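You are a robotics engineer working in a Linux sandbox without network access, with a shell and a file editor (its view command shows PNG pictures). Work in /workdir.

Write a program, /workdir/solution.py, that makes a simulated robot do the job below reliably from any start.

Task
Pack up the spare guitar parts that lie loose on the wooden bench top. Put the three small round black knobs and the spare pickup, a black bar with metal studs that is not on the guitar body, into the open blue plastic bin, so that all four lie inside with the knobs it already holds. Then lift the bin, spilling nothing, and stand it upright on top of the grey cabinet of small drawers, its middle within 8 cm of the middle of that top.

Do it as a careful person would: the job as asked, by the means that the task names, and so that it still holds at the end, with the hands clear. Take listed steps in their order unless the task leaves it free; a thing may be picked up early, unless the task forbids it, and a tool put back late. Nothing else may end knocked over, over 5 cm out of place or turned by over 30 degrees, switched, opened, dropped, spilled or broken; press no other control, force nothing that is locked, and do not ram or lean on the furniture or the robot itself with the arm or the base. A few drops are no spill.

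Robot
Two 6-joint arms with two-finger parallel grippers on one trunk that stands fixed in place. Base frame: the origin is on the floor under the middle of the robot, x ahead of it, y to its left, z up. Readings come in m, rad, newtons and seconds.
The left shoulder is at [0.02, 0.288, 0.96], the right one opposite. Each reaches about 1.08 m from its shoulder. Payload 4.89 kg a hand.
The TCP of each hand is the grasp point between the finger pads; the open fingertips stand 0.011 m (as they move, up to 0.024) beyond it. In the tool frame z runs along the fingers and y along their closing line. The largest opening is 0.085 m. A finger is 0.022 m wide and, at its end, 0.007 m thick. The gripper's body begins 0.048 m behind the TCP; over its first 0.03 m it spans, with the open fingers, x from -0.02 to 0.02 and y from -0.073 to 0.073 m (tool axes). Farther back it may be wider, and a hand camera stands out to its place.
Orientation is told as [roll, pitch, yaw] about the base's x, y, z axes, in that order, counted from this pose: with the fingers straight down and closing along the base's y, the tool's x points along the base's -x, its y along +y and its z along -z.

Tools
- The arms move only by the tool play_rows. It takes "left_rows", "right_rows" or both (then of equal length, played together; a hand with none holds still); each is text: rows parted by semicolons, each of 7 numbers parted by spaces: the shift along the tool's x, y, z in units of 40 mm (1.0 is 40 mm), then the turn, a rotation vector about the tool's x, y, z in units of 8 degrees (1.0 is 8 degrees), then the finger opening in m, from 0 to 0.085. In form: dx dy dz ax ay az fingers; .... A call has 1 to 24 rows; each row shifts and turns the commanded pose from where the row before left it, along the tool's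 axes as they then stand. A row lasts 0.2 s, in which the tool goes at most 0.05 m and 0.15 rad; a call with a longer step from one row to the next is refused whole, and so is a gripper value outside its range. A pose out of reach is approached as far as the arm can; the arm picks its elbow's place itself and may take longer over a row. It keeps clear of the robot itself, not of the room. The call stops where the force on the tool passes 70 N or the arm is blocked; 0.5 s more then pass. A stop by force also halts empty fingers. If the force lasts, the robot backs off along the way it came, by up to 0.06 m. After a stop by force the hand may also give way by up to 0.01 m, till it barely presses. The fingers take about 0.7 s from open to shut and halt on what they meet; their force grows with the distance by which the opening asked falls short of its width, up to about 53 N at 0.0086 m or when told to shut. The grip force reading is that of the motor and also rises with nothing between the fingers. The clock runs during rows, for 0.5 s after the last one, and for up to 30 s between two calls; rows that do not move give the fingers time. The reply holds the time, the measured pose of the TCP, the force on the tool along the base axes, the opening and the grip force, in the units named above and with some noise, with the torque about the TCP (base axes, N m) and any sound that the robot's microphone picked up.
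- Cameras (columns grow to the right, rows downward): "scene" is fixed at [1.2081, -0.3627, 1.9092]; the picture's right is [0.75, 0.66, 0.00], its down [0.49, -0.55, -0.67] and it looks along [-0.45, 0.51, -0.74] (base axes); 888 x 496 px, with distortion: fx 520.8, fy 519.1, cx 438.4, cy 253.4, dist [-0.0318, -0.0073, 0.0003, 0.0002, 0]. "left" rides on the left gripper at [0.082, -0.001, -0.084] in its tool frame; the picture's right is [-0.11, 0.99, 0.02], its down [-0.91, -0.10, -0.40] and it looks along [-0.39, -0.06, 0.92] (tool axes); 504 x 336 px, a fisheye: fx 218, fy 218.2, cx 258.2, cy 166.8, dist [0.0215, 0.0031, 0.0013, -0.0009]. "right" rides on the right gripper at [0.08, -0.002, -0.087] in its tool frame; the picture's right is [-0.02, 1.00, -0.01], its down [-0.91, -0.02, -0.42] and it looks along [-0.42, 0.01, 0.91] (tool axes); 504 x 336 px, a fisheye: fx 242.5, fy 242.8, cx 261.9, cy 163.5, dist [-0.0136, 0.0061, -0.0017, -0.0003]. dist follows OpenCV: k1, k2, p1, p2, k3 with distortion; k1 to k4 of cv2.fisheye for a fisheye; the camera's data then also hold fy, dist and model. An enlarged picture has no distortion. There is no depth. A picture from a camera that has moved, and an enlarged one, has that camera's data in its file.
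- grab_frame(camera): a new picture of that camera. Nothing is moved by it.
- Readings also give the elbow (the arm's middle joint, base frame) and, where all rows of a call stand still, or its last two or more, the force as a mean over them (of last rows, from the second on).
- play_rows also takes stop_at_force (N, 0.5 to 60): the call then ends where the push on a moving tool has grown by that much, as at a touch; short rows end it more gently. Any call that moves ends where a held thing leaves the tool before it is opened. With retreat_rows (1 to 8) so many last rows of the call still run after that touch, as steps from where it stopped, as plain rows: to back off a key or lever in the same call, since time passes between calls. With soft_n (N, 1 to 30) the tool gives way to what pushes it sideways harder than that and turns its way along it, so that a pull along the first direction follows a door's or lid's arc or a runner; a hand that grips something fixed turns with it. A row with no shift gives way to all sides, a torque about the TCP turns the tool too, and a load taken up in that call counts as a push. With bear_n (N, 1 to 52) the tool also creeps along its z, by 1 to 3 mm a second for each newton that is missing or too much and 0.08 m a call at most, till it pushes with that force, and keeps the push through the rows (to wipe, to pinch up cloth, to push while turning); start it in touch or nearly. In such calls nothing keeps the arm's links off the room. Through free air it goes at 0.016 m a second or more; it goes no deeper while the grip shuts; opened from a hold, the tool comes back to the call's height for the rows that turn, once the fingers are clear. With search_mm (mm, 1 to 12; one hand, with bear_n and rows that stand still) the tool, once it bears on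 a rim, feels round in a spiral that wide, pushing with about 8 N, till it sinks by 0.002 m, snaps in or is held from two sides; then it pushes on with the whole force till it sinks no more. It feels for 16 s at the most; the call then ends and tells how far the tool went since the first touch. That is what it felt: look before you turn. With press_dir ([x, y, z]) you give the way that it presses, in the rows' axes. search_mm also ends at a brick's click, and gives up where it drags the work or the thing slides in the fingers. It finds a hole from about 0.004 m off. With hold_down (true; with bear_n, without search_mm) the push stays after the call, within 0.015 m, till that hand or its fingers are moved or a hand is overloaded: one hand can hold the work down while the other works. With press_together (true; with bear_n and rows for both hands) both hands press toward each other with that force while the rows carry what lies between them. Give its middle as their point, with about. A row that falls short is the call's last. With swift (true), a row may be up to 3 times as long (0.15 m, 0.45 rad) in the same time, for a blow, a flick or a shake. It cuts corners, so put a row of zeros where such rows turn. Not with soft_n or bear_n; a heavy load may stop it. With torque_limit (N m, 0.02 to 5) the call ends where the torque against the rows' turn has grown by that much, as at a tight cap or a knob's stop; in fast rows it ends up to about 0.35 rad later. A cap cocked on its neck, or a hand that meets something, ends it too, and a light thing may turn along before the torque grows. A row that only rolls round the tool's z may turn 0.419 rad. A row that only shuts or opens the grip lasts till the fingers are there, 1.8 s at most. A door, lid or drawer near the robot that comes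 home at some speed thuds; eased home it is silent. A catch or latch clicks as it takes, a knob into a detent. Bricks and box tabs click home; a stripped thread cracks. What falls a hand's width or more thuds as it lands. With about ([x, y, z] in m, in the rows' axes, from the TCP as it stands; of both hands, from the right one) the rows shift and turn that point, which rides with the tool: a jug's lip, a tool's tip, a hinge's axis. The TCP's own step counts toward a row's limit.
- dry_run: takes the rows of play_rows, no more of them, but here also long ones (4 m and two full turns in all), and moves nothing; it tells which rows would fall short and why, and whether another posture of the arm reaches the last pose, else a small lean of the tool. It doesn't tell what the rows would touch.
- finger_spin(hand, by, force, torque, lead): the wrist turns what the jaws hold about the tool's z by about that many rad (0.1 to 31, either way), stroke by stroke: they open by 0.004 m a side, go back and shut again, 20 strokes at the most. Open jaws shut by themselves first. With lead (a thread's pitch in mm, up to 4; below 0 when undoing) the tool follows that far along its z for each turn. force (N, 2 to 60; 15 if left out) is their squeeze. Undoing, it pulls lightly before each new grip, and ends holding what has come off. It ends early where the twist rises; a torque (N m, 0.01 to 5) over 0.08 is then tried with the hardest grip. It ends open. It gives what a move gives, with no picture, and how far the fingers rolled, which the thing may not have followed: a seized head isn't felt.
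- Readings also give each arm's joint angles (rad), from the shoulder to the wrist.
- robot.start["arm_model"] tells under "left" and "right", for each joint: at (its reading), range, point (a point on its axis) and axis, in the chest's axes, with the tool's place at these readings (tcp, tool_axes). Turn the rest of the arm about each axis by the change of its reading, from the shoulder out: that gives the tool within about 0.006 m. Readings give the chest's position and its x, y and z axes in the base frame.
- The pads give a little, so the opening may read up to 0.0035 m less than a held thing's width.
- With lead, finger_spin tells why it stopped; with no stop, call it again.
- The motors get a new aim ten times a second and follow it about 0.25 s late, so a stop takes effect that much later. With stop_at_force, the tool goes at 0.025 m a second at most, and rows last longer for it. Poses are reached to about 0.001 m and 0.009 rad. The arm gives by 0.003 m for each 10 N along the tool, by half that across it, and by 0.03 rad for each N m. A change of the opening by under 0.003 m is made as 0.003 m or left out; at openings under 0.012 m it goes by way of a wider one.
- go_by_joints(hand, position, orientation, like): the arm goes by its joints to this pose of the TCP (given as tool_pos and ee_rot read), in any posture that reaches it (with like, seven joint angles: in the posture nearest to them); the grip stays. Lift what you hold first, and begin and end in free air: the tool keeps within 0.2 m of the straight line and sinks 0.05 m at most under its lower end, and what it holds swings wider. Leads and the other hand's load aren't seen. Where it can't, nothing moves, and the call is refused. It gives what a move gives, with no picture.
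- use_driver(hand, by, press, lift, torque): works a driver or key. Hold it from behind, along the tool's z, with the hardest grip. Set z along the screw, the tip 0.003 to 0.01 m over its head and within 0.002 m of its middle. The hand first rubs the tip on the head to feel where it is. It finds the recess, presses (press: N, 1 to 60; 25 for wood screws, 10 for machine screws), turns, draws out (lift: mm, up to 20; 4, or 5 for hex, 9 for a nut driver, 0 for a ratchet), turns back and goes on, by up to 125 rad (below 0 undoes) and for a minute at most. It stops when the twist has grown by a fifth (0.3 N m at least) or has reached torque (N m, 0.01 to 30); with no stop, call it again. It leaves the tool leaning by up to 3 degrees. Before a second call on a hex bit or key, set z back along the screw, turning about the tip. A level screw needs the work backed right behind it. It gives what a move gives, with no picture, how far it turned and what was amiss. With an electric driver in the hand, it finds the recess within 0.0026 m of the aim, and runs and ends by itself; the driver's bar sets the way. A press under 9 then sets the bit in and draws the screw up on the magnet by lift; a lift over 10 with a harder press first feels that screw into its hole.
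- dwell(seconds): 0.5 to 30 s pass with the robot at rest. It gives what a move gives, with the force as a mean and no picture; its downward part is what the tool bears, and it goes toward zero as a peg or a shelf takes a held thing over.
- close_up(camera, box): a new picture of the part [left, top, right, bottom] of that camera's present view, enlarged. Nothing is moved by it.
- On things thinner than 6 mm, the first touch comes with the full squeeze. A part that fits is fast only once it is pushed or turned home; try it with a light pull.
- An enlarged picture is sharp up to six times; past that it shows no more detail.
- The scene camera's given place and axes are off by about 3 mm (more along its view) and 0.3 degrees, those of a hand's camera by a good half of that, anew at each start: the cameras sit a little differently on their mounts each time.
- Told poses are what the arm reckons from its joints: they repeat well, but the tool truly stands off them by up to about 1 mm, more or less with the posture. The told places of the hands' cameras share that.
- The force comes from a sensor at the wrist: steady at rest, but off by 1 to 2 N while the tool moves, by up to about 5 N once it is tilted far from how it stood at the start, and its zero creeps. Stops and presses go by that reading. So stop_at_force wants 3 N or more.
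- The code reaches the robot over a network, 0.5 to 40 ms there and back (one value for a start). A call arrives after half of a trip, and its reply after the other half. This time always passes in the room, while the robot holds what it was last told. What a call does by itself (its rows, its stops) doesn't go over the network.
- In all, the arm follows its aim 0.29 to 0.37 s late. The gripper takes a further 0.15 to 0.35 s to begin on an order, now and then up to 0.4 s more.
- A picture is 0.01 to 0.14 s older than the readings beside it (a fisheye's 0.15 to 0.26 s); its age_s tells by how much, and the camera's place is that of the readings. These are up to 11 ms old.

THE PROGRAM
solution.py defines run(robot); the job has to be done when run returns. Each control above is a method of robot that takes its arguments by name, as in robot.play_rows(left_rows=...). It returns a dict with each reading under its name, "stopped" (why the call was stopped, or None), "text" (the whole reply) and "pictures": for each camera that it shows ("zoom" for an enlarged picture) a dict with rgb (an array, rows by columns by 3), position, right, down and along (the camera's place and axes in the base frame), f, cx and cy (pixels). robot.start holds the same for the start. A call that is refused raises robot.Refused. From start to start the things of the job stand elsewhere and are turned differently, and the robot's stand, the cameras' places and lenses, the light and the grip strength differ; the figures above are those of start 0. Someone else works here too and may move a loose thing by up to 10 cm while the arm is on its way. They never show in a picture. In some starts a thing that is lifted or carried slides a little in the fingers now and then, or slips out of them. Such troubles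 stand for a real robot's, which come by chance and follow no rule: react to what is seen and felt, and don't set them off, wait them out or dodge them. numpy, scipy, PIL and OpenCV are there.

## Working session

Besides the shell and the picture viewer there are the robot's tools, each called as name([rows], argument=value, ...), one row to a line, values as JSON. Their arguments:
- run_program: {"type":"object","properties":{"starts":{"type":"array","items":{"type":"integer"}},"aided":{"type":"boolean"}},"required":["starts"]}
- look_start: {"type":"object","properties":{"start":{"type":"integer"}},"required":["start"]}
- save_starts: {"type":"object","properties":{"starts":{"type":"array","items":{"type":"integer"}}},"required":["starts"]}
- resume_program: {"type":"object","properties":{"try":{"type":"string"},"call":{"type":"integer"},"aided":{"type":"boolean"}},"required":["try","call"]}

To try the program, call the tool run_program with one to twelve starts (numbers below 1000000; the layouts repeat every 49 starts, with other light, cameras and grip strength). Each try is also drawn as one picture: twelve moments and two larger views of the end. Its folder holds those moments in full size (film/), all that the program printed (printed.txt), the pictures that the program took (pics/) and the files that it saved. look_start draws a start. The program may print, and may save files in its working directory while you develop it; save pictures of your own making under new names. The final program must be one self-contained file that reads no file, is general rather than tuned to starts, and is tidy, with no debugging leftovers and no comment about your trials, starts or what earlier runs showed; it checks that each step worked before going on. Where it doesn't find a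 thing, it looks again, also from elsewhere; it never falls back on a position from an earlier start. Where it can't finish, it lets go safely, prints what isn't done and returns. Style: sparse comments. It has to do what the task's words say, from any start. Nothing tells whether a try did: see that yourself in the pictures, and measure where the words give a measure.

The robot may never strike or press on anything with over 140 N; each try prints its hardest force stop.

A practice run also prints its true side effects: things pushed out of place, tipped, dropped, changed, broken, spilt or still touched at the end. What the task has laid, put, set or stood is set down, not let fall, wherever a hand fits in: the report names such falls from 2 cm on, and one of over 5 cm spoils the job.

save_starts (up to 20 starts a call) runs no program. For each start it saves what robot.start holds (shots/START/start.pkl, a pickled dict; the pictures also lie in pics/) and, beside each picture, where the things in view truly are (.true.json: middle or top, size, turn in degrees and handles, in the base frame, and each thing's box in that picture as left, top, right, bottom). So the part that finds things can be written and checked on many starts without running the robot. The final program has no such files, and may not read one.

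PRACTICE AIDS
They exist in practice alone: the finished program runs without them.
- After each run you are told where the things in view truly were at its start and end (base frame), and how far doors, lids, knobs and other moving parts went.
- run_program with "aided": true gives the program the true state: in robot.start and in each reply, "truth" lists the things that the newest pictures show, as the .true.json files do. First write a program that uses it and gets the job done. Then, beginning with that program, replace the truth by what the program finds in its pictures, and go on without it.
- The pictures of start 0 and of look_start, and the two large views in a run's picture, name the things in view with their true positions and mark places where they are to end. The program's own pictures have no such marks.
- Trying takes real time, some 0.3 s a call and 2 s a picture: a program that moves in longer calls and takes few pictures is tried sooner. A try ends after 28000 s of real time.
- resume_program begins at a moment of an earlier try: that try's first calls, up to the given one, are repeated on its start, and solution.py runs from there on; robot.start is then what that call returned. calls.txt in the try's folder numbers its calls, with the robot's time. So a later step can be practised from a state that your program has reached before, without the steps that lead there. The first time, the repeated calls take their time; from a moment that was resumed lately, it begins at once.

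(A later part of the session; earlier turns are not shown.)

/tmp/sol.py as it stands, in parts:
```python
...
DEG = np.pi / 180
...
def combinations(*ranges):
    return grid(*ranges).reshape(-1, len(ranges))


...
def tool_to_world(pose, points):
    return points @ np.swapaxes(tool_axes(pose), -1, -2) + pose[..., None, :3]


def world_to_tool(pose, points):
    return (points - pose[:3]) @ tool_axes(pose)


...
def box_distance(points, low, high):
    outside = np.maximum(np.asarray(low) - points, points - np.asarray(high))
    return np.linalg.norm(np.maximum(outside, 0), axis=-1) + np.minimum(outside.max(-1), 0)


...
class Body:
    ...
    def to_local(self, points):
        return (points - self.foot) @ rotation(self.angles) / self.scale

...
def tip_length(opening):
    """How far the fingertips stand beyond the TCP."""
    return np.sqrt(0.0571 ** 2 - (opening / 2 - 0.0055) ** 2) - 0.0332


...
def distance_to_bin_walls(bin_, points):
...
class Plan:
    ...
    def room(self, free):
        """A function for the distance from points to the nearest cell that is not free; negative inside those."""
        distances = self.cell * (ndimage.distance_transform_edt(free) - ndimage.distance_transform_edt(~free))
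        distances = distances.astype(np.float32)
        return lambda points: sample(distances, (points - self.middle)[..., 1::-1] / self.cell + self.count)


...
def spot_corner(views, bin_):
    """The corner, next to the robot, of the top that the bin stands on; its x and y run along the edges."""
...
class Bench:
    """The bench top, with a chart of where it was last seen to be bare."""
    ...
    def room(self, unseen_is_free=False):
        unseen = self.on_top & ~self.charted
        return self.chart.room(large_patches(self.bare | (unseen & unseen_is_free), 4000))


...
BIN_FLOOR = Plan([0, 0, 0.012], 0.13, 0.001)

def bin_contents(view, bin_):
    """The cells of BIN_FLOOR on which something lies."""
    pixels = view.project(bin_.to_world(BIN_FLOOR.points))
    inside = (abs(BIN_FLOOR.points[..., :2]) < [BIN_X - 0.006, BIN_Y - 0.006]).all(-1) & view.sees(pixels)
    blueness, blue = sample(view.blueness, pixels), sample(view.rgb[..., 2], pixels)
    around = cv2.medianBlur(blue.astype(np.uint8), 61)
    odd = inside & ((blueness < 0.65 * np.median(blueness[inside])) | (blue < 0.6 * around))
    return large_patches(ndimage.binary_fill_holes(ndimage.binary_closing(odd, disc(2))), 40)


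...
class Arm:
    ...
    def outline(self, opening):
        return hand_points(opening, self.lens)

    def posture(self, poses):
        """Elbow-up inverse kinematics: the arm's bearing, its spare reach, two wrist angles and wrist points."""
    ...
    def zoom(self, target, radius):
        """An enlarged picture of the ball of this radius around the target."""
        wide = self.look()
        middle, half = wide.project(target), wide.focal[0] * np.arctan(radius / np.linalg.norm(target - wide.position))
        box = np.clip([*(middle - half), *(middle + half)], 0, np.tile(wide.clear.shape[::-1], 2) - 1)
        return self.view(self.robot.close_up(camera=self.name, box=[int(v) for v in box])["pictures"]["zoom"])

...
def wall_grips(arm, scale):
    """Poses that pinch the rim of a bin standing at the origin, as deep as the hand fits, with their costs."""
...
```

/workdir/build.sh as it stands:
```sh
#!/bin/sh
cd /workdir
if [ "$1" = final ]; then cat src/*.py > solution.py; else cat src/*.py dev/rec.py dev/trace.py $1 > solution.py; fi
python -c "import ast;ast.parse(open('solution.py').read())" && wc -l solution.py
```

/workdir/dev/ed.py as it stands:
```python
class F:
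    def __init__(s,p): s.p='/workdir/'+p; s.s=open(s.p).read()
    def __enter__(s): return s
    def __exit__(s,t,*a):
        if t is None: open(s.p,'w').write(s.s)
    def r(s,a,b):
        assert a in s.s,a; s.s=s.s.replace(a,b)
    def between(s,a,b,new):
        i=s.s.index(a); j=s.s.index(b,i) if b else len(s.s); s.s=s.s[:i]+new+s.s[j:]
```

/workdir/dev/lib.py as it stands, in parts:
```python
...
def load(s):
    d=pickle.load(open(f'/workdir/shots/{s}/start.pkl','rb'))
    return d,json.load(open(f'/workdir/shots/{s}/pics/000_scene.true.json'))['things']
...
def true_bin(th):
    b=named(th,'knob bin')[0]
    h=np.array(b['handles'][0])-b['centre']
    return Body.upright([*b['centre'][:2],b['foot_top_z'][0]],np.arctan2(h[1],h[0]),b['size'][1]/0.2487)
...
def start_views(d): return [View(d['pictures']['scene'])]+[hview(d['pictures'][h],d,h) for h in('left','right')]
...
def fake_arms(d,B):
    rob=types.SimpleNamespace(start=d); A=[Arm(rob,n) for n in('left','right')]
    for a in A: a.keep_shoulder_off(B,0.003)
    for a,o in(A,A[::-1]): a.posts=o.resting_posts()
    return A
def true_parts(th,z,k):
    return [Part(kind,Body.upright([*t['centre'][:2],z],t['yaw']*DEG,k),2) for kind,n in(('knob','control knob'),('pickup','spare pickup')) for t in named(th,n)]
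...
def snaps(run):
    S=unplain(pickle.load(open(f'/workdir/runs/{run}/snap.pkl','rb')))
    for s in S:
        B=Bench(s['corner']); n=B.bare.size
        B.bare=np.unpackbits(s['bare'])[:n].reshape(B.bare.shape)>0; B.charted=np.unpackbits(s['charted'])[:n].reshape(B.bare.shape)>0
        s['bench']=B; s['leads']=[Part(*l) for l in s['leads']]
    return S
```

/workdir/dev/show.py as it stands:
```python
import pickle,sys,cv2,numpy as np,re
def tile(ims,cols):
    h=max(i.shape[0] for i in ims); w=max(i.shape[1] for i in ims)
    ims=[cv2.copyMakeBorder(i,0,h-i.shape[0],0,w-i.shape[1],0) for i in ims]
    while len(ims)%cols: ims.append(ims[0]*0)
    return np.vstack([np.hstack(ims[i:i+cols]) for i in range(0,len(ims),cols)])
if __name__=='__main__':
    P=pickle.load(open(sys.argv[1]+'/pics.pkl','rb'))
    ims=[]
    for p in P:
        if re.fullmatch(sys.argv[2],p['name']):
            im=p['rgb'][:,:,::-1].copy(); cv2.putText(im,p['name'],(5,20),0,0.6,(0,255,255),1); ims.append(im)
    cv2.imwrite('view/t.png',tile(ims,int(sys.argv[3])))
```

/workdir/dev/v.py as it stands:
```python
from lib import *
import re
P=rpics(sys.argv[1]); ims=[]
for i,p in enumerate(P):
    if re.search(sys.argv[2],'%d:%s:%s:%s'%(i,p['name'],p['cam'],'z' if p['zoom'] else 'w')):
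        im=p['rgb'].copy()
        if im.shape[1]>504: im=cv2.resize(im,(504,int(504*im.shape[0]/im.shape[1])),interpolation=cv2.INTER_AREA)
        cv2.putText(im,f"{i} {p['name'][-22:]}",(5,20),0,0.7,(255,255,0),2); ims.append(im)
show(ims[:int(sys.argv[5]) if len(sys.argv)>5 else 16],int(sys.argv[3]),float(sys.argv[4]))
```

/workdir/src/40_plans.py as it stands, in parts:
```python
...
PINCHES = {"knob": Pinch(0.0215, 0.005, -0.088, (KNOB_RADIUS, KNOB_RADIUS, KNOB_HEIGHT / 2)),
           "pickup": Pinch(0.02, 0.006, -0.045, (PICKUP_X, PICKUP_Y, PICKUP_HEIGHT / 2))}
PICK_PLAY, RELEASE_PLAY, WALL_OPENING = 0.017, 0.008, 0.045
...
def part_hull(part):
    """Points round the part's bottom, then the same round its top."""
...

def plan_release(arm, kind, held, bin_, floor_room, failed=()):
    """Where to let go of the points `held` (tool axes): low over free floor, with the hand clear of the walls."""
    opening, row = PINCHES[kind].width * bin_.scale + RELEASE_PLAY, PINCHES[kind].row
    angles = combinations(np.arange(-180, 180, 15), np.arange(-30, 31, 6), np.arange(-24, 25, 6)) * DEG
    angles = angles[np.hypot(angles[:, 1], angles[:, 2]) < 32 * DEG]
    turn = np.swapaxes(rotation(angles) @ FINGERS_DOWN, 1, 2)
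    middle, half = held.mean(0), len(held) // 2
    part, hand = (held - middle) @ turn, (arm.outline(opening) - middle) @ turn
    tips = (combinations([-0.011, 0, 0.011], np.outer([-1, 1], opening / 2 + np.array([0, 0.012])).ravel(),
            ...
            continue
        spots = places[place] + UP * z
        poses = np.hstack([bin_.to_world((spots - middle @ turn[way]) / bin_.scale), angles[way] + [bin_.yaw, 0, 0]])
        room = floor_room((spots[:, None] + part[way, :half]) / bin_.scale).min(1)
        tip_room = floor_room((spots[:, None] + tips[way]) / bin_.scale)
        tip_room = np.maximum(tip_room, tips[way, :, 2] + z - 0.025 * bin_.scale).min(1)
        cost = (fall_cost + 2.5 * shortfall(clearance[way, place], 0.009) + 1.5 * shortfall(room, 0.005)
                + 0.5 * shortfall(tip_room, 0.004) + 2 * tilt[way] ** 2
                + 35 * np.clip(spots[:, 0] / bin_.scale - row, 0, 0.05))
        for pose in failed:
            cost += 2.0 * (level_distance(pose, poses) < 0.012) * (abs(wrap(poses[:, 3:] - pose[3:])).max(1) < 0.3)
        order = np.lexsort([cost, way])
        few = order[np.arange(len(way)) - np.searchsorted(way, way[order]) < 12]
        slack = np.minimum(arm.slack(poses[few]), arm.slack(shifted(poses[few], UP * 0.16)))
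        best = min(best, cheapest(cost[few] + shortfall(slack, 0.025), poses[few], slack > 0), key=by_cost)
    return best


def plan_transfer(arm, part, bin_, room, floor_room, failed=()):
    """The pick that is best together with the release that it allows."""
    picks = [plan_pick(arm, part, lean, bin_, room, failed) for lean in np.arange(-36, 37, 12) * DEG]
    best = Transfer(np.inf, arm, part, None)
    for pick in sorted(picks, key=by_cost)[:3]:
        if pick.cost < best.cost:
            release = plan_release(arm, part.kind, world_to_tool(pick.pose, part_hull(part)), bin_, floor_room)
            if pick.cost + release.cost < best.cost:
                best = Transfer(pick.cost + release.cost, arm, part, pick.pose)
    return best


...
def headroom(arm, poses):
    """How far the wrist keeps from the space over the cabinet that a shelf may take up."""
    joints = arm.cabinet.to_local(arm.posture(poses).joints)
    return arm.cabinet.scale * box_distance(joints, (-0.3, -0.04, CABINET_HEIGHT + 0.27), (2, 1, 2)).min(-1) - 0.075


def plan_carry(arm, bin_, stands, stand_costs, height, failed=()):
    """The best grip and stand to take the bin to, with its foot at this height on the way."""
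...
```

View /workdir/view/t.png

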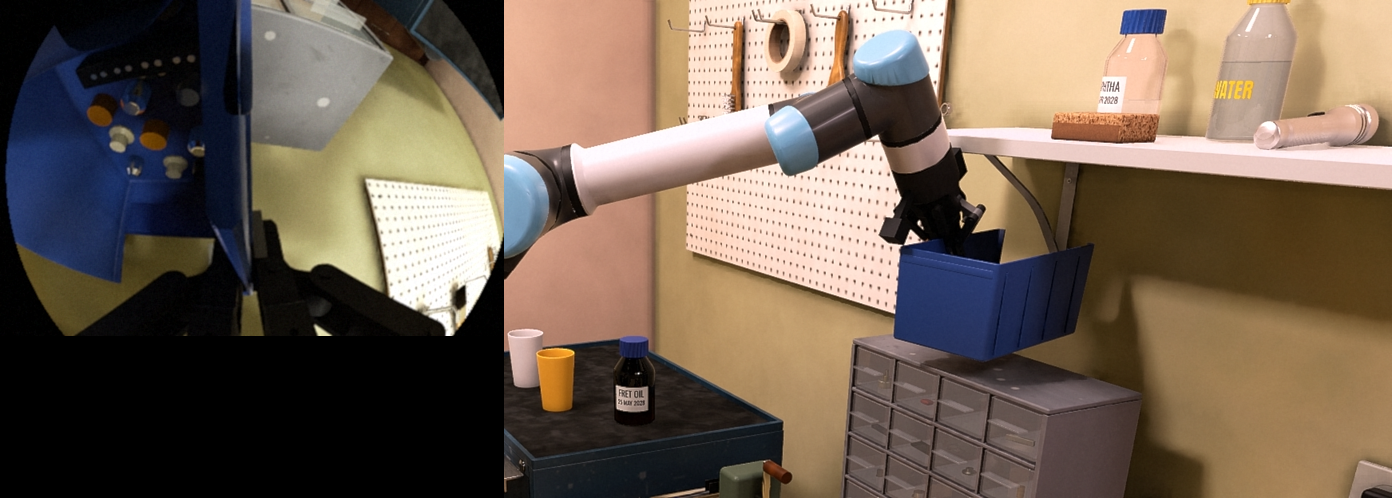

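```bash
cd /workdir && python - <<'EOF'
import json,glob,numpy as np
f=sorted(glob.glob('runs/028_start37/pics/*zoom.json'))[-1]; c=json.load(open(f)); print({k:v for k,v in c.items() if k in('f','cx','cy')})
import glob
for g in glob.glob('shots/37/pics/*scene*.true.json'):
    T=json.load(open(g)); T=T if isinstance(T,list) else T.get('things',T)
    for t in T:
        if 'sanding' in t['name'] or 'shelf' in t['name']: print(t)
P=np.array(c['position']); 
def ray(u,v): return np.array(c['along'])+(u-c['cx'])/c['f']*np.array(c['right'])+(v-c['cy'])/c['f']*np.array(c['down'])
a=np.radians(-44.1)
for z in (1.362,1.366):
  for u,v in((886,164),(470,139)):
    r=ray(u,v); p=P+r*(z-P[2])/r[2]; d=p[:2]-[0.9452,0.5703]; print(z,(d@[np.cos(a),np.sin(a)]/.9).round(3),(d@[-np.sin(a),np.cos(a)]/.9).round(3),(z-1.08)/.9)
EOF
grep -n "def hand_points" -A22 src/10_geometry.py; cat dev/t12.py
```

```text
{'f': 1004.4, 'cx': 144.8, 'cy': 492.1}
1.362 0.478 0.021 0.31333333333333335
1.362 -0.068 -0.003 0.31333333333333335
1.366 0.517 -0.047 0.3177777777777778
1.366 0.005 -0.07 0.3177777777777778
134:def hand_points(opening, lens):
135-    """Outline of the whole hand in tool axes: fingers, palm, body, connector box and camera."""
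136-    finger = finger_points(opening)
137-    palm = [polyline([(side * 0.014, y, -0.048), (side * 0.02, y, -0.078)], 0.01)
138-            for side in (-1, 1) for y in (-0.016, 0, 0.016)]
139-    body = [0.039 * heading(np.arange(16) * np.pi / 8) + UP * z for z in (-0.1, -0.115, -0.13, -0.16, -0.2)]
140-    connector = combinations([-0.056], [-0.018, 0, 0.018], [-0.081, -0.094, -0.107, -0.12])
141-    camera = [lens + polyline([(-0.045, y, -0.028), (-0.015, y, -0.006), (0.009, y, 0.005), (0.02, y, -0.018)], 0.01)
142-              for y in (-0.015, 0, 0.015)]
143-    return np.vstack([finger, finger * [1, -1, 1], *palm, *body, connector, *camera])
144-
145-
146-def bin_faces():
147-    x, y, rim, lip, inner = BIN_X, BIN_Y, BIN_RIM, BIN_LIP, BIN_Y - BIN_RETURN
148-    return [[(-x, -y, 0), (x, -y, 0), (x, y, 0), (-x, y, 0)],
149-            [(-x, -y, 0), (-x, y, 0), (-x, y, rim), (-x, -y, rim)],
150-            [(-x, y, 0), (x, y, 0), (x, y, rim), (-x, y, rim)],
151-            [(-x, -y, 0), (x, -y, 0), (x, -y, rim), (-x, -y, rim)],
152-            [(x, -y, 0), (x, y, 0), (x, y, rim), (x, inner, rim), (x, inner, lip),
153-             (x, -inner, lip), (x, -inner, rim), (x, -y, rim)]]
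154-
155-
156-BIN_OUTLINES = [polyline(face + face[:1], 0.02) for face in bin_faces()]
from lib import *
from multiprocessing import Pool
def one(s):
    d,th=load(s); b=true_bin(th); c=true_cab(th); V=start_views(d)
    B=Bench(spot_corner(V,b)); A=fake_arms(d,B)
    for a in A: a.cabinet=c
    c.scale*=0.317/0.312
    h=c.to_world(UP*CABINET_HEIGHT)[2]+0.04
    k=plan_shelving(A[0],b,h)
    o='%2d %.1f'%(s,k.cost)
    def desc(k,b):
        g=b.to_local(k.start[:3]); return ' d%.0f lean %2.0f end %s'%((BIN_RIM-g[2])*1000,k.start[4]/DEG,c.to_local(moved_with(b,k.start,k.end).foot)[:2].round(2))
    if k.cost<99: o+=desc(k,b)
    if k.cost>1.9:
        alt=[Body.upright(B.corner.to_world([.2,.2,0]),y*DEG,b.scale) for y in range(0,360,45)]
        k,b=min(((plan_shelving(A[0],q,h),q) for q in alt),key=lambda x:x[0].cost); o+=' | shifted %.1f'%k.cost+(desc(k,b) if k.cost<99 else '')
    return ' '.join(o.split())
with Pool(2) as P: print('\n'.join(P.map(one,[int(x) for x in sys.argv[1:]] or range(39))))
```

```bash
cd /workdir/dev && cat > /tmp/e.py <<'EOF'
import sys; sys.path.insert(0,'/workdir/dev')
from ed import F
with F('src/40_plans.py') as f:
    f.between('def headroom(','def plan_carry(','''def headroom(arm, poses):
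    """How far hand and wrist keep from the space over the cabinet that a shelf may take up."""
    def distance(points):
        local = arm.cabinet.to_local(points)
        return arm.cabinet.scale * box_distance(local, (-0.3, -0.04, CABINET_HEIGHT + 0.27), (2, 1, 2)).min(-1)

    spine = tool_to_world(poses, np.array([(-0.02, 0, -0.09), (-0.02, 0, -0.12), (0, 0, -0.16), (0, 0, -0.2)]))
    return np.minimum(distance(arm.posture(poses).joints) - 0.075, distance(spine) - 0.048)


''')
EOF
grep -n "spine" ../src/40_plans.py || python /tmp/e.py; cd .. && ./build.sh && cd dev && time python t12.py | paste - - 
```

```text
1719 solution.py
0 0.6 d20 lean 50 end [-0. 0.]	1 0.6 d20 lean 50 end [-0. -0.]
2 1.1 d14 lean 55 end [-0.02 -0. ]	3 1.5 d14 lean 55 end [-0.02 -0.02]
4 1.4 d14 lean 55 end [-0.02 -0.01]	5 1.1 d21 lean 50 end [0. 0.]
6 3.0 d8 lean 60 end [-0.02 -0.03] | shifted 3.4 d8 lean 60 end [-0.02 -0.03]	7 1.4 d18 lean 50 end [ 0. -0.03]
8 1.0 d14 lean 55 end [0. 0.]	9 2.1 d14 lean 55 end [ 0. -0.02] | shifted 2.2 d18 lean 50 end [-0. -0.03]
10 1.1 d14 lean 55 end [-0.02 -0. ]	11 0.6 d20 lean 50 end [0. 0.]
12 1.9 d14 lean 55 end [-0.04 -0.03]	13 0.7 d21 lean 50 end [ 0. -0.]
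14 1.1 d14 lean 55 end [ 0. -0.]	15 0.7 d22 lean 40 end [-0. 0.]
16 1.4 d20 lean 50 end [0. 0.]	17 1.8 d14 lean 55 end [-0.04 -0.03]
18 0.6 d20 lean 50 end [0. 0.]	19 0.6 d20 lean 50 end [0. 0.]
20 0.6 d20 lean 50 end [0. 0.]	21 1.6 d18 lean 50 end [-0.02 -0.03]
22 1.4 d14 lean 55 end [-0.02 -0.02]	23 0.7 d14 lean 55 end [0. 0.]
24 0.7 d21 lean 50 end [-0. 0.]	25 2.8 d18 lean 50 end [-0.04 -0.03] | shifted 2.0 d14 lean 55 end [-0.04 -0.03]
26 1.1 d14 lean 55 end [-0.02 -0. ]	27 0.7 d21 lean 50 end [0. 0.]
28 0.6 d20 lean 50 end [0. 0.]	29 0.6 d20 lean 50 end [0. 0.]
30 0.7 d23 lean 45 end [0. 0.]	31 1.4 d14 lean 55 end [ 0. -0.03]
32 0.6 d21 lean 45 end [0. 0.]	33 2.1 d14 lean 55 end [-0.04 -0.03] | shifted 1.9 d14 lean 55 end [-0.04 -0.03]
34 0.8 d14 lean 55 end [0. 0.]	35 0.8 d14 lean 55 end [0. 0.]
36 2.1 d14 lean 55 end [-0.04 -0.03] | shifted 2.1 d14 lean 55 end [-0.04 -0.03]	37 0.8 d22 lean 40 end [ 0. -0.]
38 0.7 d23 lean 45 end [ 0. -0.]	
real	2m0.934s
user	3m21.895s
sys	0m8.772s
```

```bash
cd /workdir; grep -v "/scan\|transfer_for\|   W \|changed by as much" runs/027_start2/log.txt | sed -n '/pack_next_part\/pick  -> None/,$p' | cut -c1-150 | tail -n +30 | head -75; grep -B3 -A8 "bin's rim" runs/027_start7/log.txt | head -14 | cut -c1-170
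```

```text
  357 p56 /count_part/measure_bin (.) -> 0.000444 
  357 p56 /count_part (.) -> None 
  372 p58 /pack_next_part/shift_bin (. [0.538 0.167 0.883] .) -> False cpu 87.1
  425 p60 /pack_next_part/pick/feel_down (right [0.5404 0.1666 0.9125][7. 0. 0.]) -> 0.00022039 
  427 p60 /pack_next_part/pick/grip (right 0) -> 0.0189 
  430 p60 /pack_next_part/pick  -> None 
        bin B([ 0.8458 -0.2103  0.8828] y-48.4 s0.976) d 0.0039 overlap 0.74 share 0.45 [ 0.8 -2.3  0.8] yaw -1.0 s -0.009
  444 p62 /pack_next_part/put_in_bin/feel_down (right [ 0.81   -0.1866  0.9193][162.   0.   6.]) -> 0.018666 
        bin B([ 0.8446 -0.2089  0.8828] y-47.5 s0.976) d 0.0015 overlap 0.74 share 0.43 [-0.4 -0.9  0.8] yaw -0.2 s -0.009
  461 p64 /pack_next_part/put_in_bin/feel_down (right [ 0.8058 -0.1918  0.9292][-3. -6. -6.]) -> 0.013677 
        bin B([ 0.846  -0.2091  0.8828] y-47.4 s0.976) d 0.0033 overlap 0.73 share 0.48 [ 1.  -1.1  0.8] yaw -0.0 s -0.009
  476 p66 /pack_next_part/put_in_bin/feel_down (right [ 0.8097 -0.1528  0.929 ][-93. -12.   0.]) -> 0.014201 
        bin B([ 0.8495 -0.216   0.8828] y-47.1 s0.976) d 0.0103 overlap 0.72 share 0.50 [ 4.5 -8.   0.8] yaw 0.3 s -0.009
  496 p68 /pack_next_part/put_in_bin/feel_down (right [ 0.8339 -0.1584  0.9227][132.   0. -24.]) -> 0.017023 
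        bin B([ 0.8447 -0.2077  0.8828] y-47.5 s0.976) d 0.0022 overlap 0.74 share 0.43 [-0.3  0.3  0.8] yaw -0.2 s -0.009
  509 p70 /pack_next_part/put_in_bin/feel_down (right [ 0.8252 -0.1584  0.9292][87.  6. -6.]) -> 0.023877 
        bin B([ 0.8459 -0.2094  0.8828] y-47.7 s0.976) d 0.0025 overlap 0.75 share 0.48 [ 0.9 -1.4  0.8] yaw -0.3 s -0.009
  526 p72 /pack_next_part/put_in_bin/feel_down (right [ 0.8273 -0.1606  0.929 ][-93. -12.   0.]) -> 0.023801 
  528 p72 /pack_next_part/put_in_bin !! the pickup could not be lowered into the bin
  528 p72 /pack_next_part !! the pickup could not be lowered into the bin
  543 p72 /let_go/feel_down (right [0.5404 0.1668 0.9125][ 7.  0. -0.]) -> 0.012582 
  545 p72 /let_go/grip (right 0.036521) -> 0.0366 
  548 p72 /let_go (.) -> None 
        bin B([ 0.8465 -0.209   0.8828] y-48.1 s0.976) d 0.0039 overlap 0.91 share 1.00 [ 1.5 -1.   0.8] yaw -0.8 s -0.009
  554 p74 /count_part/measure_bin (.) -> 0 
  554 p74 /count_part !! the pickup has not arrived in the bin
  555 p74 /let_go (.) -> None 
        bin B([ 0.8466 -0.2088  0.8828] y-48.2 s0.976) d 0.0003 overlap 0.91 share 0.98 [ 1.6 -0.8  0.8] yaw -0.8 s -0.009
  557 p76 /measure_bin (.) -> 0 
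  622 p96 /pack_next_part/survey (.) -> None cpu 9.7
  634 p98 /pack_next_part/shift_bin (. [0.539 0.172 0.883] .) -> False cpu 83.8
  687 p100 /pack_next_part/pick/feel_down (right [0.5419 0.1712 0.9125][7. 0. 0.]) -> 0.00017039 
  689 p100 /pack_next_part/pick/grip (right 0) -> 0.0189 
  692 p100 /pack_next_part/pick  -> None 
        bin B([ 0.8452 -0.2103  0.8828] y-48.3 s0.976) d 0.0023 overlap 0.74 share 0.48 [ 0.2 -2.3  0.8] yaw -0.9 s -0.009
  706 p102 /pack_next_part/put_in_bin/feel_down (right [ 0.8131 -0.1862  0.9193][162.   0.   6.]) -> 0.020966 
        bin B([ 0.8447 -0.2089  0.8828] y-47.6 s0.976) d 0.0033 overlap 0.74 share 0.44 [-0.3 -0.9  0.8] yaw -0.2 s -0.009
  723 p104 /pack_next_part/put_in_bin/feel_down (right [ 0.8089 -0.1914  0.9292][-3. -6. -6.]) -> 0.016777 
        bin B([ 0.8463 -0.2093  0.8828] y-47.1 s0.976) d 0.0031 overlap 0.73 share 0.43 [ 1.3 -1.3  0.8] yaw 0.2 s -0.009
  738 p106 /pack_next_part/put_in_bin/feel_down (right [ 0.8316 -0.1683  0.919 ][102.   0. -12.]) -> 0.020401 
        bin B([ 0.8459 -0.209   0.8828] y-47.5 s0.976) d 0.0024 overlap 0.73 share 0.47 [ 0.9 -1.   0.8] yaw -0.1 s -0.009
  757 p108 /pack_next_part/put_in_bin/feel_down (right [ 0.8131 -0.1525  0.929 ][-93. -12.   0.]) -> 0.014301 
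  758 p108 /pack_next_part/put_in_bin/grip (right 0.027521) -> 0.0278 
  761 p108 /pack_next_part/put_in_bin (. pickup .) -> None cpu 4.5
  761 p108 /pack_next_part (.) -> None cpu 103.0
        bin B([ 0.8466 -0.2089  0.8828] y-48.0 s0.976) d 0.0006 overlap 0.89 share 1.00 [ 1.6 -0.9  0.8] yaw -0.6 s -0.009
  764 p110 /count_part/measure_bin (.) -> 0.001201 
  764 p110 /count_part (.) -> None 
  764 p110 /shelve_bin/plan_shelving  -> (1.1212 left [ 0.7573 -0.2221  0.9976][-48.  55.   0.] [0.9348 0.608  1.3071][-14.  55.   0.]) cpu 2.3
  764 p110 /shelve_bin/plan_shelving  -> (inf right None None) cpu 2.3
  787 p110 /shelve_bin/carry_bin/grip_bin/feel_down (left [ 0.7573 -0.2221  0.9976][-48.  55.   0.]) -> -0.00050409 
  788 p110 /shelve_bin/carry_bin/grip_bin/upward_force (left) -> 0.5 
  790 p110 /shelve_bin/carry_bin/grip_bin/grip (left 0) -> 0.0033 
        bin B([ 0.8488 -0.2167  0.8828] y-49.5 s0.976) d 0.0113 overlap 0.79 share 0.48 [ 2.8 -8.7  0.8] yaw -1.7 s -0.009
  791 p112 /shelve_bin/carry_bin/grip_bin (. left [ 0.7573 -0.2221  0.9976][-48.  55.   0.]) -> 0.5 
  794 p112 /shelve_bin/carry_bin/upward_force (left) -> -5.5 
  817 p112 /shelve_bin/carry_bin/feel_down (left [0.9348 0.608  1.2821][-14.  55.   0.]) -> 0.035321 
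  822 p112 /shelve_bin/carry_bin/settle (left) -> None 
  825 p112 /shelve_bin/carry_bin/grip (left 0.045) -> 0.0448 
  830 p112 /shelve_bin/carry_bin  -> None 
  830 p112 /shelve_bin (.) -> None cpu 5.1
        bin B([1.0032 0.6748 1.1922] y-11.9 s0.976) d 0.0110 overlap 0.86 share 0.71 [ 5.2  2.8 -2.8] yaw 1.2 s -0.009
  834 p115 /check_shelved (.) -> None 
  835 p115 /let_go (.) -> None 
   [346] play_rows stopped in row 12 (left hand): the force on the tool changed by as much as was asked; the commanded  {}
   W 345.9 tilt 0 tcp-c [ 0.004 -0.077  0.077] F [-1.8, -2.5, -0.9] T [0.16, 0.0, -0.16] w 0.0448 meanxy [ 0.001 -0.001] [0, 0, 0, 0, 0, 0, 0, 0, 0, 0, 0, 0]
  346 p56 /shelve_bin/carry_bin/grip_bin/feel_down (left [ 0.5685 -0.1075  0.9984][-154.   50.    0.]) -> 0.030696 
  346 p56 /shelve_bin/carry_bin/grip_bin !! the fingers met something on the way down to the bin's rim
  346 p56 /shelve_bin/carry_bin !! the fingers met something on the way down to the bin's rim
  346 p56 /shelve_bin !! the fingers met something on the way down to the bin's rim
  347 p56 /let_go (.) -> None 
        bin B([ 0.6069 -0.1715  0.8867] y-154.1 s0.983) d 0.0069 overlap 0.89 share 0.99 [1.9 3.5 0.7] yaw 0.4 s -0.010
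  364 p58 /measure_bin (.) -> 0 
  364 p58 /shelve_bin/plan_shelving  -> (1.4936 left [ 0.5918 -0.0947  0.9984][-154.   50.    0.] [0.9211 0.5734 1.3101][-12.  50.   0.]) cpu 2.3
  364 p58 /shelve_bin/plan_shelving  -> (inf right None None) cpu 2.1
   W 373.8 tilt 0 tcp-c [-0.115 -0.771  0.504] F [-0.5, 0.1, -0.6] T [0.0, -0.06, -0.01] w 0.0448 meanxy [-0.091 -0.006] [0, 0, 0]
   W 379.4 tilt 0 tcp-c [ 0.021 -0.289  0.506] F [-1.4, -2.0, -0.7] T [0.15, -0.14, 0.05] w 0.0448 meanxy [-0.091 -0.006] [0, 0, 0]
   W 384.3 tilt 0 tcp-c [-0.023 -0.078  0.123] F [-1.4, -2.1, -1.8] T [0.05, 0.08, -0.13] w 0.0448 meanxy [ 0.001 -0.001] [0, 0, 0, 0, 0, 0, 0, 0, 0, 0, 0, 0]
```

```bash
cd /workdir/dev; sed -n 100,133p ../src/10_geometry.py; sed -n 156,175p ../src/10_geometry.py; python v.py 027_start2 '^(59|60|62|64|73|109):' 3 0.9 6
cat > t18.py <<'EOF'
from lib import *
d,th=load(7); b=true_bin(th); V=start_views(d); B=Bench(spot_corner(V,b)); a=fake_arms(d,B)[0]
print(a.lens)
g,c=wall_grips(a,0.983); print([(round(p[0],3),int(round(p[4]/DEG))) for p in g if p[1]<-0.05 and abs(p[3])<0.1])
H=b.to_local(tool_to_world(np.array([0.5685,-0.1075,0.9984,-154*DEG,50*DEG,0]),a.outline(0.045)))
print(H[-9:].round(3))
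EOF
python t18.py
```

```text
    def nudged(self, change):
        return Body(self.foot + change[:3], self.angles + change[3:6], self.scale + change[6])


def carried_along(pose, before, after):
    """The pose that stands to the upright body `after` as this one does to `before`."""
    return np.array([*after.to_world(before.to_local(pose[:3])), pose[3] + after.yaw - before.yaw, *pose[4:]])


def moved_with(body, start, end):
    """The upright body after the hand has taken it from one pose to another of the same lean."""
    foot = tool_to_world(end, world_to_tool(start, body.foot[None]))[0]
    return Body.upright(foot, body.yaw + end[3] - start[3], body.scale)


def tip_length(opening):
    """How far the fingertips stand beyond the TCP."""
    return np.sqrt(0.0571 ** 2 - (opening / 2 - 0.0055) ** 2) - 0.0332


def finger_points(opening):
    """Outline of the finger on the tool's +y side."""
    tip, pad = tip_length(opening), opening / 2
    knuckle_y = np.interp(opening, [0, 0.03, 0.085], [0.0615, 0.0655, 0.069])
    knuckle_z = np.interp(opening, [0, 0.085], [-0.063, -0.086])
    outer = polyline([(0.011, pad, tip - 0.037), (0.011, pad, tip), (0.011, pad + 0.007, tip),
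                      (0.009, pad + 0.014, tip - 0.006), (0.013, pad + 0.014, tip - 0.036),
                      (0.013, pad + 0.031, tip - 0.047), (0.013, knuckle_y, knuckle_z + 0.004),
                      (0.013, knuckle_y, knuckle_z - 0.004), (0.015, 0.04, -0.095)], 0.01)
    inner = polyline([(0.0195, pad + 0.012, tip - 0.04), (0.0195, 0.02, -0.08)], 0.01)
    half = np.vstack([outer, inner])
    return np.vstack([half, half * [-1, 1, 1]])


BIN_OUTLINES = [polyline(face + face[:1], 0.02) for face in bin_faces()]
BIN_EDGES = edge_samples(sorted({tuple(sorted(edge)) for face in bin_faces()
                                 for edge in zip(face, face[1:] + face[:1])}), 0.008)


def distance_to_bin_walls(bin_, points):
    local = bin_.to_local(points)
    local[..., 1] = abs(local[..., 1])
    walls = [((-BIN_X, BIN_Y - BIN_WALL, 0), (BIN_X, BIN_Y, BIN_RIM)),
             ((-BIN_X, -BIN_Y, 0), (BIN_WALL - BIN_X, BIN_Y, BIN_RIM)),
             ((BIN_X - BIN_WALL, -BIN_Y, 0), (BIN_X, BIN_Y, BIN_LIP)),
             ((BIN_X - BIN_WALL, BIN_Y - BIN_RETURN, 0), (BIN_X, BIN_Y, BIN_RIM))]
    return bin_.scale * np.min([box_distance(local, *wall) for wall in walls], axis=0)


def distance_to_bin(bin_, points):
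    return bin_.scale * box_distance(bin_.to_local(points), (-BIN_X, -BIN_Y, -1), (BIN_X, BIN_Y, BIN_RIM))


[ 0.07562261  0.0062758  -0.08565142]
[(np.float64(0.0), 0), (np.float64(0.0), 5), (np.float64(0.0), 10), (np.float64(0.0), 15), (np.float64(0.0), 20), (np.float64(0.0), 25), (np.float64(0.0), 30), (np.float64(0.0), 35), (np.float64(0.0), 40), (np.float64(0.0), 45), (np.float64(0.0), 50), (np.float64(-0.02), 0), (np.float64(-0.02), 5), (np.float64(-0.02), 10), (np.float64(-0.02), 15), (np.float64(-0.02), 20), (np.float64(-0.02), 25), (np.float64(-0.02), 30), (np.float64(-0.02), 35), (np.float64(-0.02), 40), (np.float64(-0.02), 45), (np.float64(-0.02), 50), (np.float64(-0.02), 55), (np.float64(-0.02), 60), (np.float64(-0.02), 65), (np.float64(-0.02), 70), (np.float64(-0.035), 0), (np.float64(-0.035), 5), (np.float64(-0.035), 10), (np.float64(-0.035), 15), (np.float64(-0.035), 20), (np.float64(-0.035), 25), (np.float64(-0.035), 30), (np.float64(-0.035), 35), (np.float64(-0.035), 40), (np.float64(-0.035), 45), (np.float64(-0.035), 50), (np.float64(-0.035), 55), (np.float64(-0.035), 60), (np.float64(-0.035), 65), (np.float64(-0.035), 70), (np.float64(-0.05), 0), (np.float64(-0.05), 5), (np.float64(-0.05), 10), (np.float64(-0.05), 15), (np.float64(-0.05), 20), (np.float64(-0.05), 25), (np.float64(-0.05), 30), (np.float64(-0.05), 35), (np.float64(-0.05), 40), (np.float64(-0.05), 45), (np.float64(-0.05), 50), (np.float64(-0.05), 55), (np.float64(-0.05), 60), (np.float64(-0.05), 65), (np.float64(-0.05), 70)]
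[[-0.105 -0.056  0.144]
 [-0.106 -0.056  0.135]
 [-0.107 -0.056  0.126]
 [-0.109 -0.056  0.117]
 [-0.111 -0.056  0.109]
 [-0.114 -0.056  0.1  ]
 [-0.122 -0.056  0.102]
 [-0.13  -0.056  0.104]
 [-0.139 -0.056  0.107]]
```

View /workdir/view/t.png

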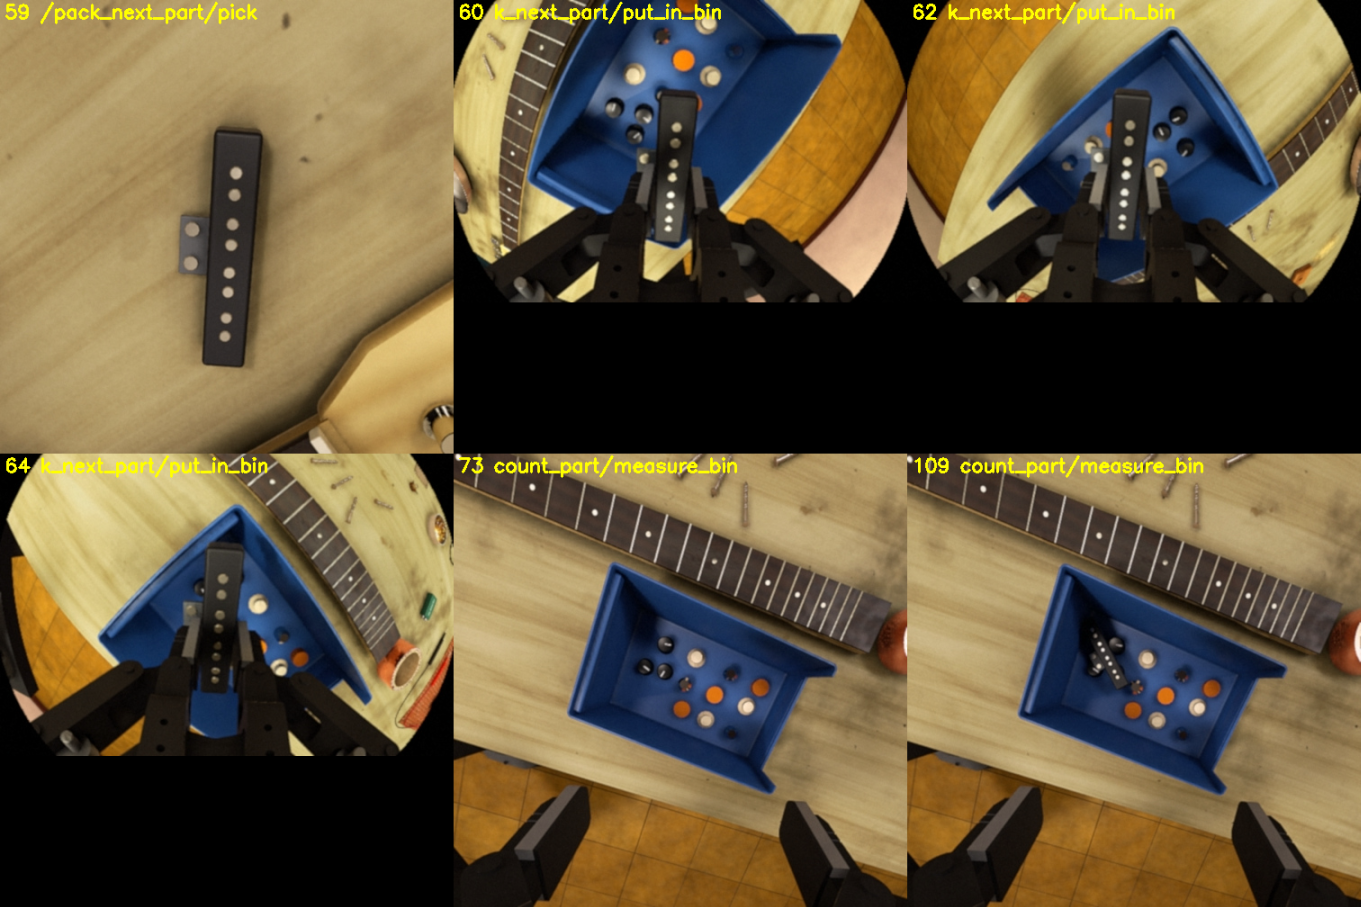

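```bash
cd /workdir/dev; cat > /tmp/e.py <<'EOF'
import sys; sys.path.insert(0,'/workdir/dev')
from ed import F
with F('src/10_geometry.py') as f:
    f.r("for y in (-0.015, 0, 0.015)]","for y in (-0.015, -lens[1], 0.015)]")
EOF
python /tmp/e.py; cd ..; ./build.sh; grep "part/transfer_for" runs/027_start2/log.txt | cut -c1-140; grep -n "def snaps" -A14 dev/lib.py; grep -n "def fake_arms" -A12 dev/lib.py; grep -n "^def " dev/lib.py
echo; for r in runs/01[78]_* runs/020_* runs/027_*; do echo -n "${r##*start}:$(grep 'put_in_bin/feel_down' $r/log.txt | sed 's/.*-> //' | awk '$1>0.006{printf "%d,", $1*1000}') "; done
```

```text
1719 solution.py
  108 p24 /pack_next_part/transfer_for  -> (0.58171 right k[0.443 0.123 0]2.35 [0.4468 0.1228 0.9126][  0. -12.   0.]) cpu 3.3
  160 p30 /pack_next_part/transfer_for  -> (0.53138 right k[0.407 0.163 0]2.33 [0.4091 0.1661 0.9126][ 50. -12.   0.]) cpu 3.1
  235 p42 /pack_next_part/transfer_for  -> (1.172 right k[0.455 0.057 0]2.35 [0.4578 0.0598 0.9126][ 40. -12.   0.]) cpu 4.4
  302 p50 /pack_next_part/transfer_for  -> (4.4451 right k[0.457 0.414 0]1.80 [0.4566 0.4066 0.9127][90. 24.  0.]) cpu 4.8
  372 p58 /pack_next_part/transfer_for  -> (5.4217 right p[0.538 0.167 7]2.20 [0.538  0.1666 0.9125][7. 0. 0.]) cpu 3.6
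  634 p98 /pack_next_part/transfer_for  -> (5.4935 right p[0.539 0.172 7]3.09 [0.5393 0.1717 0.9125][7. 0. 0.]) cpu 3.6
49:def snaps(run):
50-    S=unplain(pickle.load(open(f'/workdir/runs/{run}/snap.pkl','rb')))
51-    for s in S:
52-        B=Bench(s['corner']); n=B.bare.size
53-        B.bare=np.unpackbits(s['bare'])[:n].reshape(B.bare.shape)>0; B.charted=np.unpackbits(s['charted'])[:n].reshape(B.bare.shape)>0
54-        s['bench']=B; s['leads']=[Part(*l) for l in s['leads']]
55-    return S
37:def fake_arms(d,B):
38-    rob=types.SimpleNamespace(start=d); A=[Arm(rob,n) for n in('left','right')]
39-    for a in A: a.keep_shoulder_off(B,0.003)
40-    for a,o in(A,A[::-1]): a.posts=o.resting_posts()
41-    return A
42-def true_parts(th,z,k):
43-    return [Part(kind,Body.upright([*t['centre'][:2],z],t['yaw']*DEG,k),2) for kind,n in(('knob','control knob'),('pickup','spare pickup')) for t in named(th,n)]
44-def unplain(x):
45-    if isinstance(x,(tuple,list)) and len(x)==4 and isinstance(x[0],str) and x[0]=='B': return Body(np.array(x[1]),np.array(x[2]),x[3])
46-    if isinstance(x,dict): return {k:unplain(v) for k,v in x.items()}
47-    if isinstance(x,list): return [unplain(v) for v in x]
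48-    return x
49-def snaps(run):
9:def load(s):
12:def named(th,n): return [t for t in th if t['name']==n]
13:def true_bin(th):
17:def true_cab(th):
20:def err(a,b): return '%s yaw %.1f s %.3f'%(((a.foot-b.foot)*1000).round(1),wrap(a.yaw-b.yaw)/DEG,a.scale-b.scale)
21:def tpose(d,h):
23:def hview(pic,d,h):
26:def start_views(d): return [View(d['pictures']['scene'])]+[hview(d['pictures'][h],d,h) for h in('left','right')]
27:def rpics(run):
31:def pview(p): return View(p) if p['cam']=='scene' else hview(p,p['state'],p['cam'])
32:def show(ims,cols=4,k=1.0):
37:def fake_arms(d,B):
42:def true_parts(th,z,k):
44:def unplain(x):
49:def snaps(run):

17: 25:11,13,18,13, 26: 4: 6: 9: 1: 10:7,103,7,19,22, 11: 12: 13: 14:18, 15:7, 16: 18:6,10, 3: 5: 8: 19: 20: 21:23, 22:10,121, 23: 24: 27: 28: 29: 30:64,8, 31: 32: 0: 2:18,13,14,17,23,23,20,16,20,14, 33: 34:19,19, 35:12,6, 36: 37: 38: 55: 7: 
```

```bash
cd /workdir/dev; head -8 lib.py; cat > t19.py <<'EOF'
from lib import *
import lib,glob,inspect
from multiprocessing import Pool
M=sys.modules[plan_release.__module__] if plan_release.__module__ in sys.modules else lib
SRC=open('/workdir/src/40_plans.py').read()
def one(a):
    run,var=a
    G=dict(plan_release.__globals__); src=SRC
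    order,krow,prow,slope=var
    src=src.replace('-0.088,',f'{krow},').replace('0.006, -0.045,',f'0.006, {prow},').replace('35 * np.clip(spots[:, 0] / bin_.scale - row, 0, 0.05)',f'{slope} * np.clip(spots[:, 0] / bin_.scale - row, 0, {2/slope})' if slope!=35 else '35 * np.clip(spots[:, 0] / bin_.scale - row, 0, 0.05)')
    exec(src,G)
    s=int(run.split('start')[1]); d,th=load(s); S=[x for x in snaps(run) if x['cabinet']][0]; b=S['bin']; A=fake_arms(d,S['bench']); C=S['contents'].copy()
    parts=true_parts(th,b.foot[2],b.scale)
    if order: parts=parts[::-1]
    out=[]
    for p in parts:
        fr=BIN_FLOOR.room(~C)
        t=min((G['plan_transfer'](a,p,b,lambda x:np.full(x.shape[:-1],0.1),fr) for a in A),key=by_cost)
        if t.pose is None: out.append([p.kind=='pickup',9,0,0,0,0,0]); continue
        held=world_to_tool(t.pose,part_hull(p)); r=G['plan_release'](t.arm,p.kind,held,b,fr)
        H=b.to_local(tool_to_world(r.pose,held)); o=PINCHES[p.kind].width*b.scale+RELEASE_PLAY
        tips=b.to_local(tool_to_world(r.pose,combinations([-0.011,0,0.011],np.outer([-1,1],o/2+np.array([0,0.012])).ravel(),[tip_length(o)])))
        out.append([p.kind=='pickup',t.cost,1000*fr(H[:len(H)//2]).min(),1000*np.maximum(fr(tips),tips[:,2]-0.025).min(),1000*distance_to_bin_walls(b,tool_to_world(r.pose,t.arm.outline(o))).min(),1000*(H[:,2].min()-0.003),1000*H[:,0].mean()])
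        m=np.zeros(C.shape,np.uint8); cv2.fillConvexPoly(m,cv2.convexHull(np.int32(H[:,1::-1]/0.001+BIN_FLOOR.count)),1); C|=m>0
    return out
runs=[r.split('/')[-1] for r in sorted(glob.glob('/workdir/runs/020_*')+glob.glob('/workdir/runs/027_*')) if not r.endswith('55')][::-1][:16]
with Pool(2) as P:
  for var in eval(sys.argv[1]):
    R=np.array(P.map(one,[(r,var) for r in runs])).reshape(-1,7); print(var,'unplannable',(R[:,1]==9).sum())
    for k in(0,1):
        Q=R[(R[:,0]==k)&(R[:,1]!=9)]; print('  ','kp'[k],'cost %.1f max %.1f >4.5:%d | room<0: %d <-3: %d | tips<0: %d <-3: %d | wall<4: %d <6: %d | fall %.0f | x %.0f max %.0f'%(Q[:,1].mean(),Q[:,1].max(),(Q[:,1]>4.5).sum(),(Q[:,2]<0).sum(),(Q[:,2]<-3).sum(),(Q[:,3]<0).sum(),(Q[:,3]<-3).sum(),(Q[:,4]<4).sum(),(Q[:,4]<6).sum(),Q[:,5].mean(),Q[:,6].mean(),Q[:,6].max()),flush=True)
EOF
time python t19.py '[(0,-0.088,-0.045,35),(0,-0.088,-0.045,80),(0,-0.095,-0.045,60),(1,-0.088,-0.045,35)]'
```

```text
import glob,pickle,json,time,sys,types
sys.path.insert(0,'/workdir/dev')
from show import tile
_src=''.join(open(f).read() for f in sorted(glob.glob('/workdir/src/*.py')))
open('/tmp/sol.py','w').write(_src); sys.path.insert(0,'/tmp'); sys.dont_write_bytecode=True
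from sol import *
import sol
np.set_printoptions(suppress=True,linewidth=200)
(0, -0.088, -0.045, 35) unplannable 0
   k cost 0.7 max 4.3 >4.5:0 | room<0: 0 <-3: 0 | tips<0: 1 <-3: 0 | wall<4: 0 <6: 1 | fall 3 | x -81 max -51
   p cost 1.5 max 3.3 >4.5:0 | room<0: 2 <-3: 1 | tips<0: 6 <-3: 3 | wall<4: 0 <6: 4 | fall 8 | x -49 max -39
(0, -0.088, -0.045, 80) unplannable 0
   k cost 0.9 max 5.0 >4.5:1 | room<0: 0 <-3: 0 | tips<0: 0 <-3: 0 | wall<4: 0 <6: 3 | fall 4 | x -85 max -45
   p cost 1.3 max 2.0 >4.5:0 | room<0: 0 <-3: 0 | tips<0: 8 <-3: 2 | wall<4: 0 <6: 4 | fall 8 | x -51 max -45
(0, -0.095, -0.045, 60) unplannable 0
   k cost 1.2 max 5.0 >4.5:1 | room<0: 0 <-3: 0 | tips<0: 0 <-3: 0 | wall<4: 0 <6: 6 | fall 4 | x -86 max -45
   p cost 1.3 max 3.6 >4.5:0 | room<0: 1 <-3: 1 | tips<0: 5 <-3: 2 | wall<4: 0 <6: 4 | fall 8 | x -52 max -45
(1, -0.088, -0.045, 35) unplannable 0
   k cost 1.5 max 4.3 >4.5:0 | room<0: 0 <-3: 0 | tips<0: 13 <-3: 8 | wall<4: 0 <6: 4 | fall 5 | x -73 max 15
   p cost 0.3 max 0.6 >4.5:0 | room<0: 0 <-3: 0 | tips<0: 0 <-3: 0 | wall<4: 0 <6: 4 | fall 3 | x -65 max -57
real	6m19.905s
user	12m1.666s
sys	0m19.750s
```

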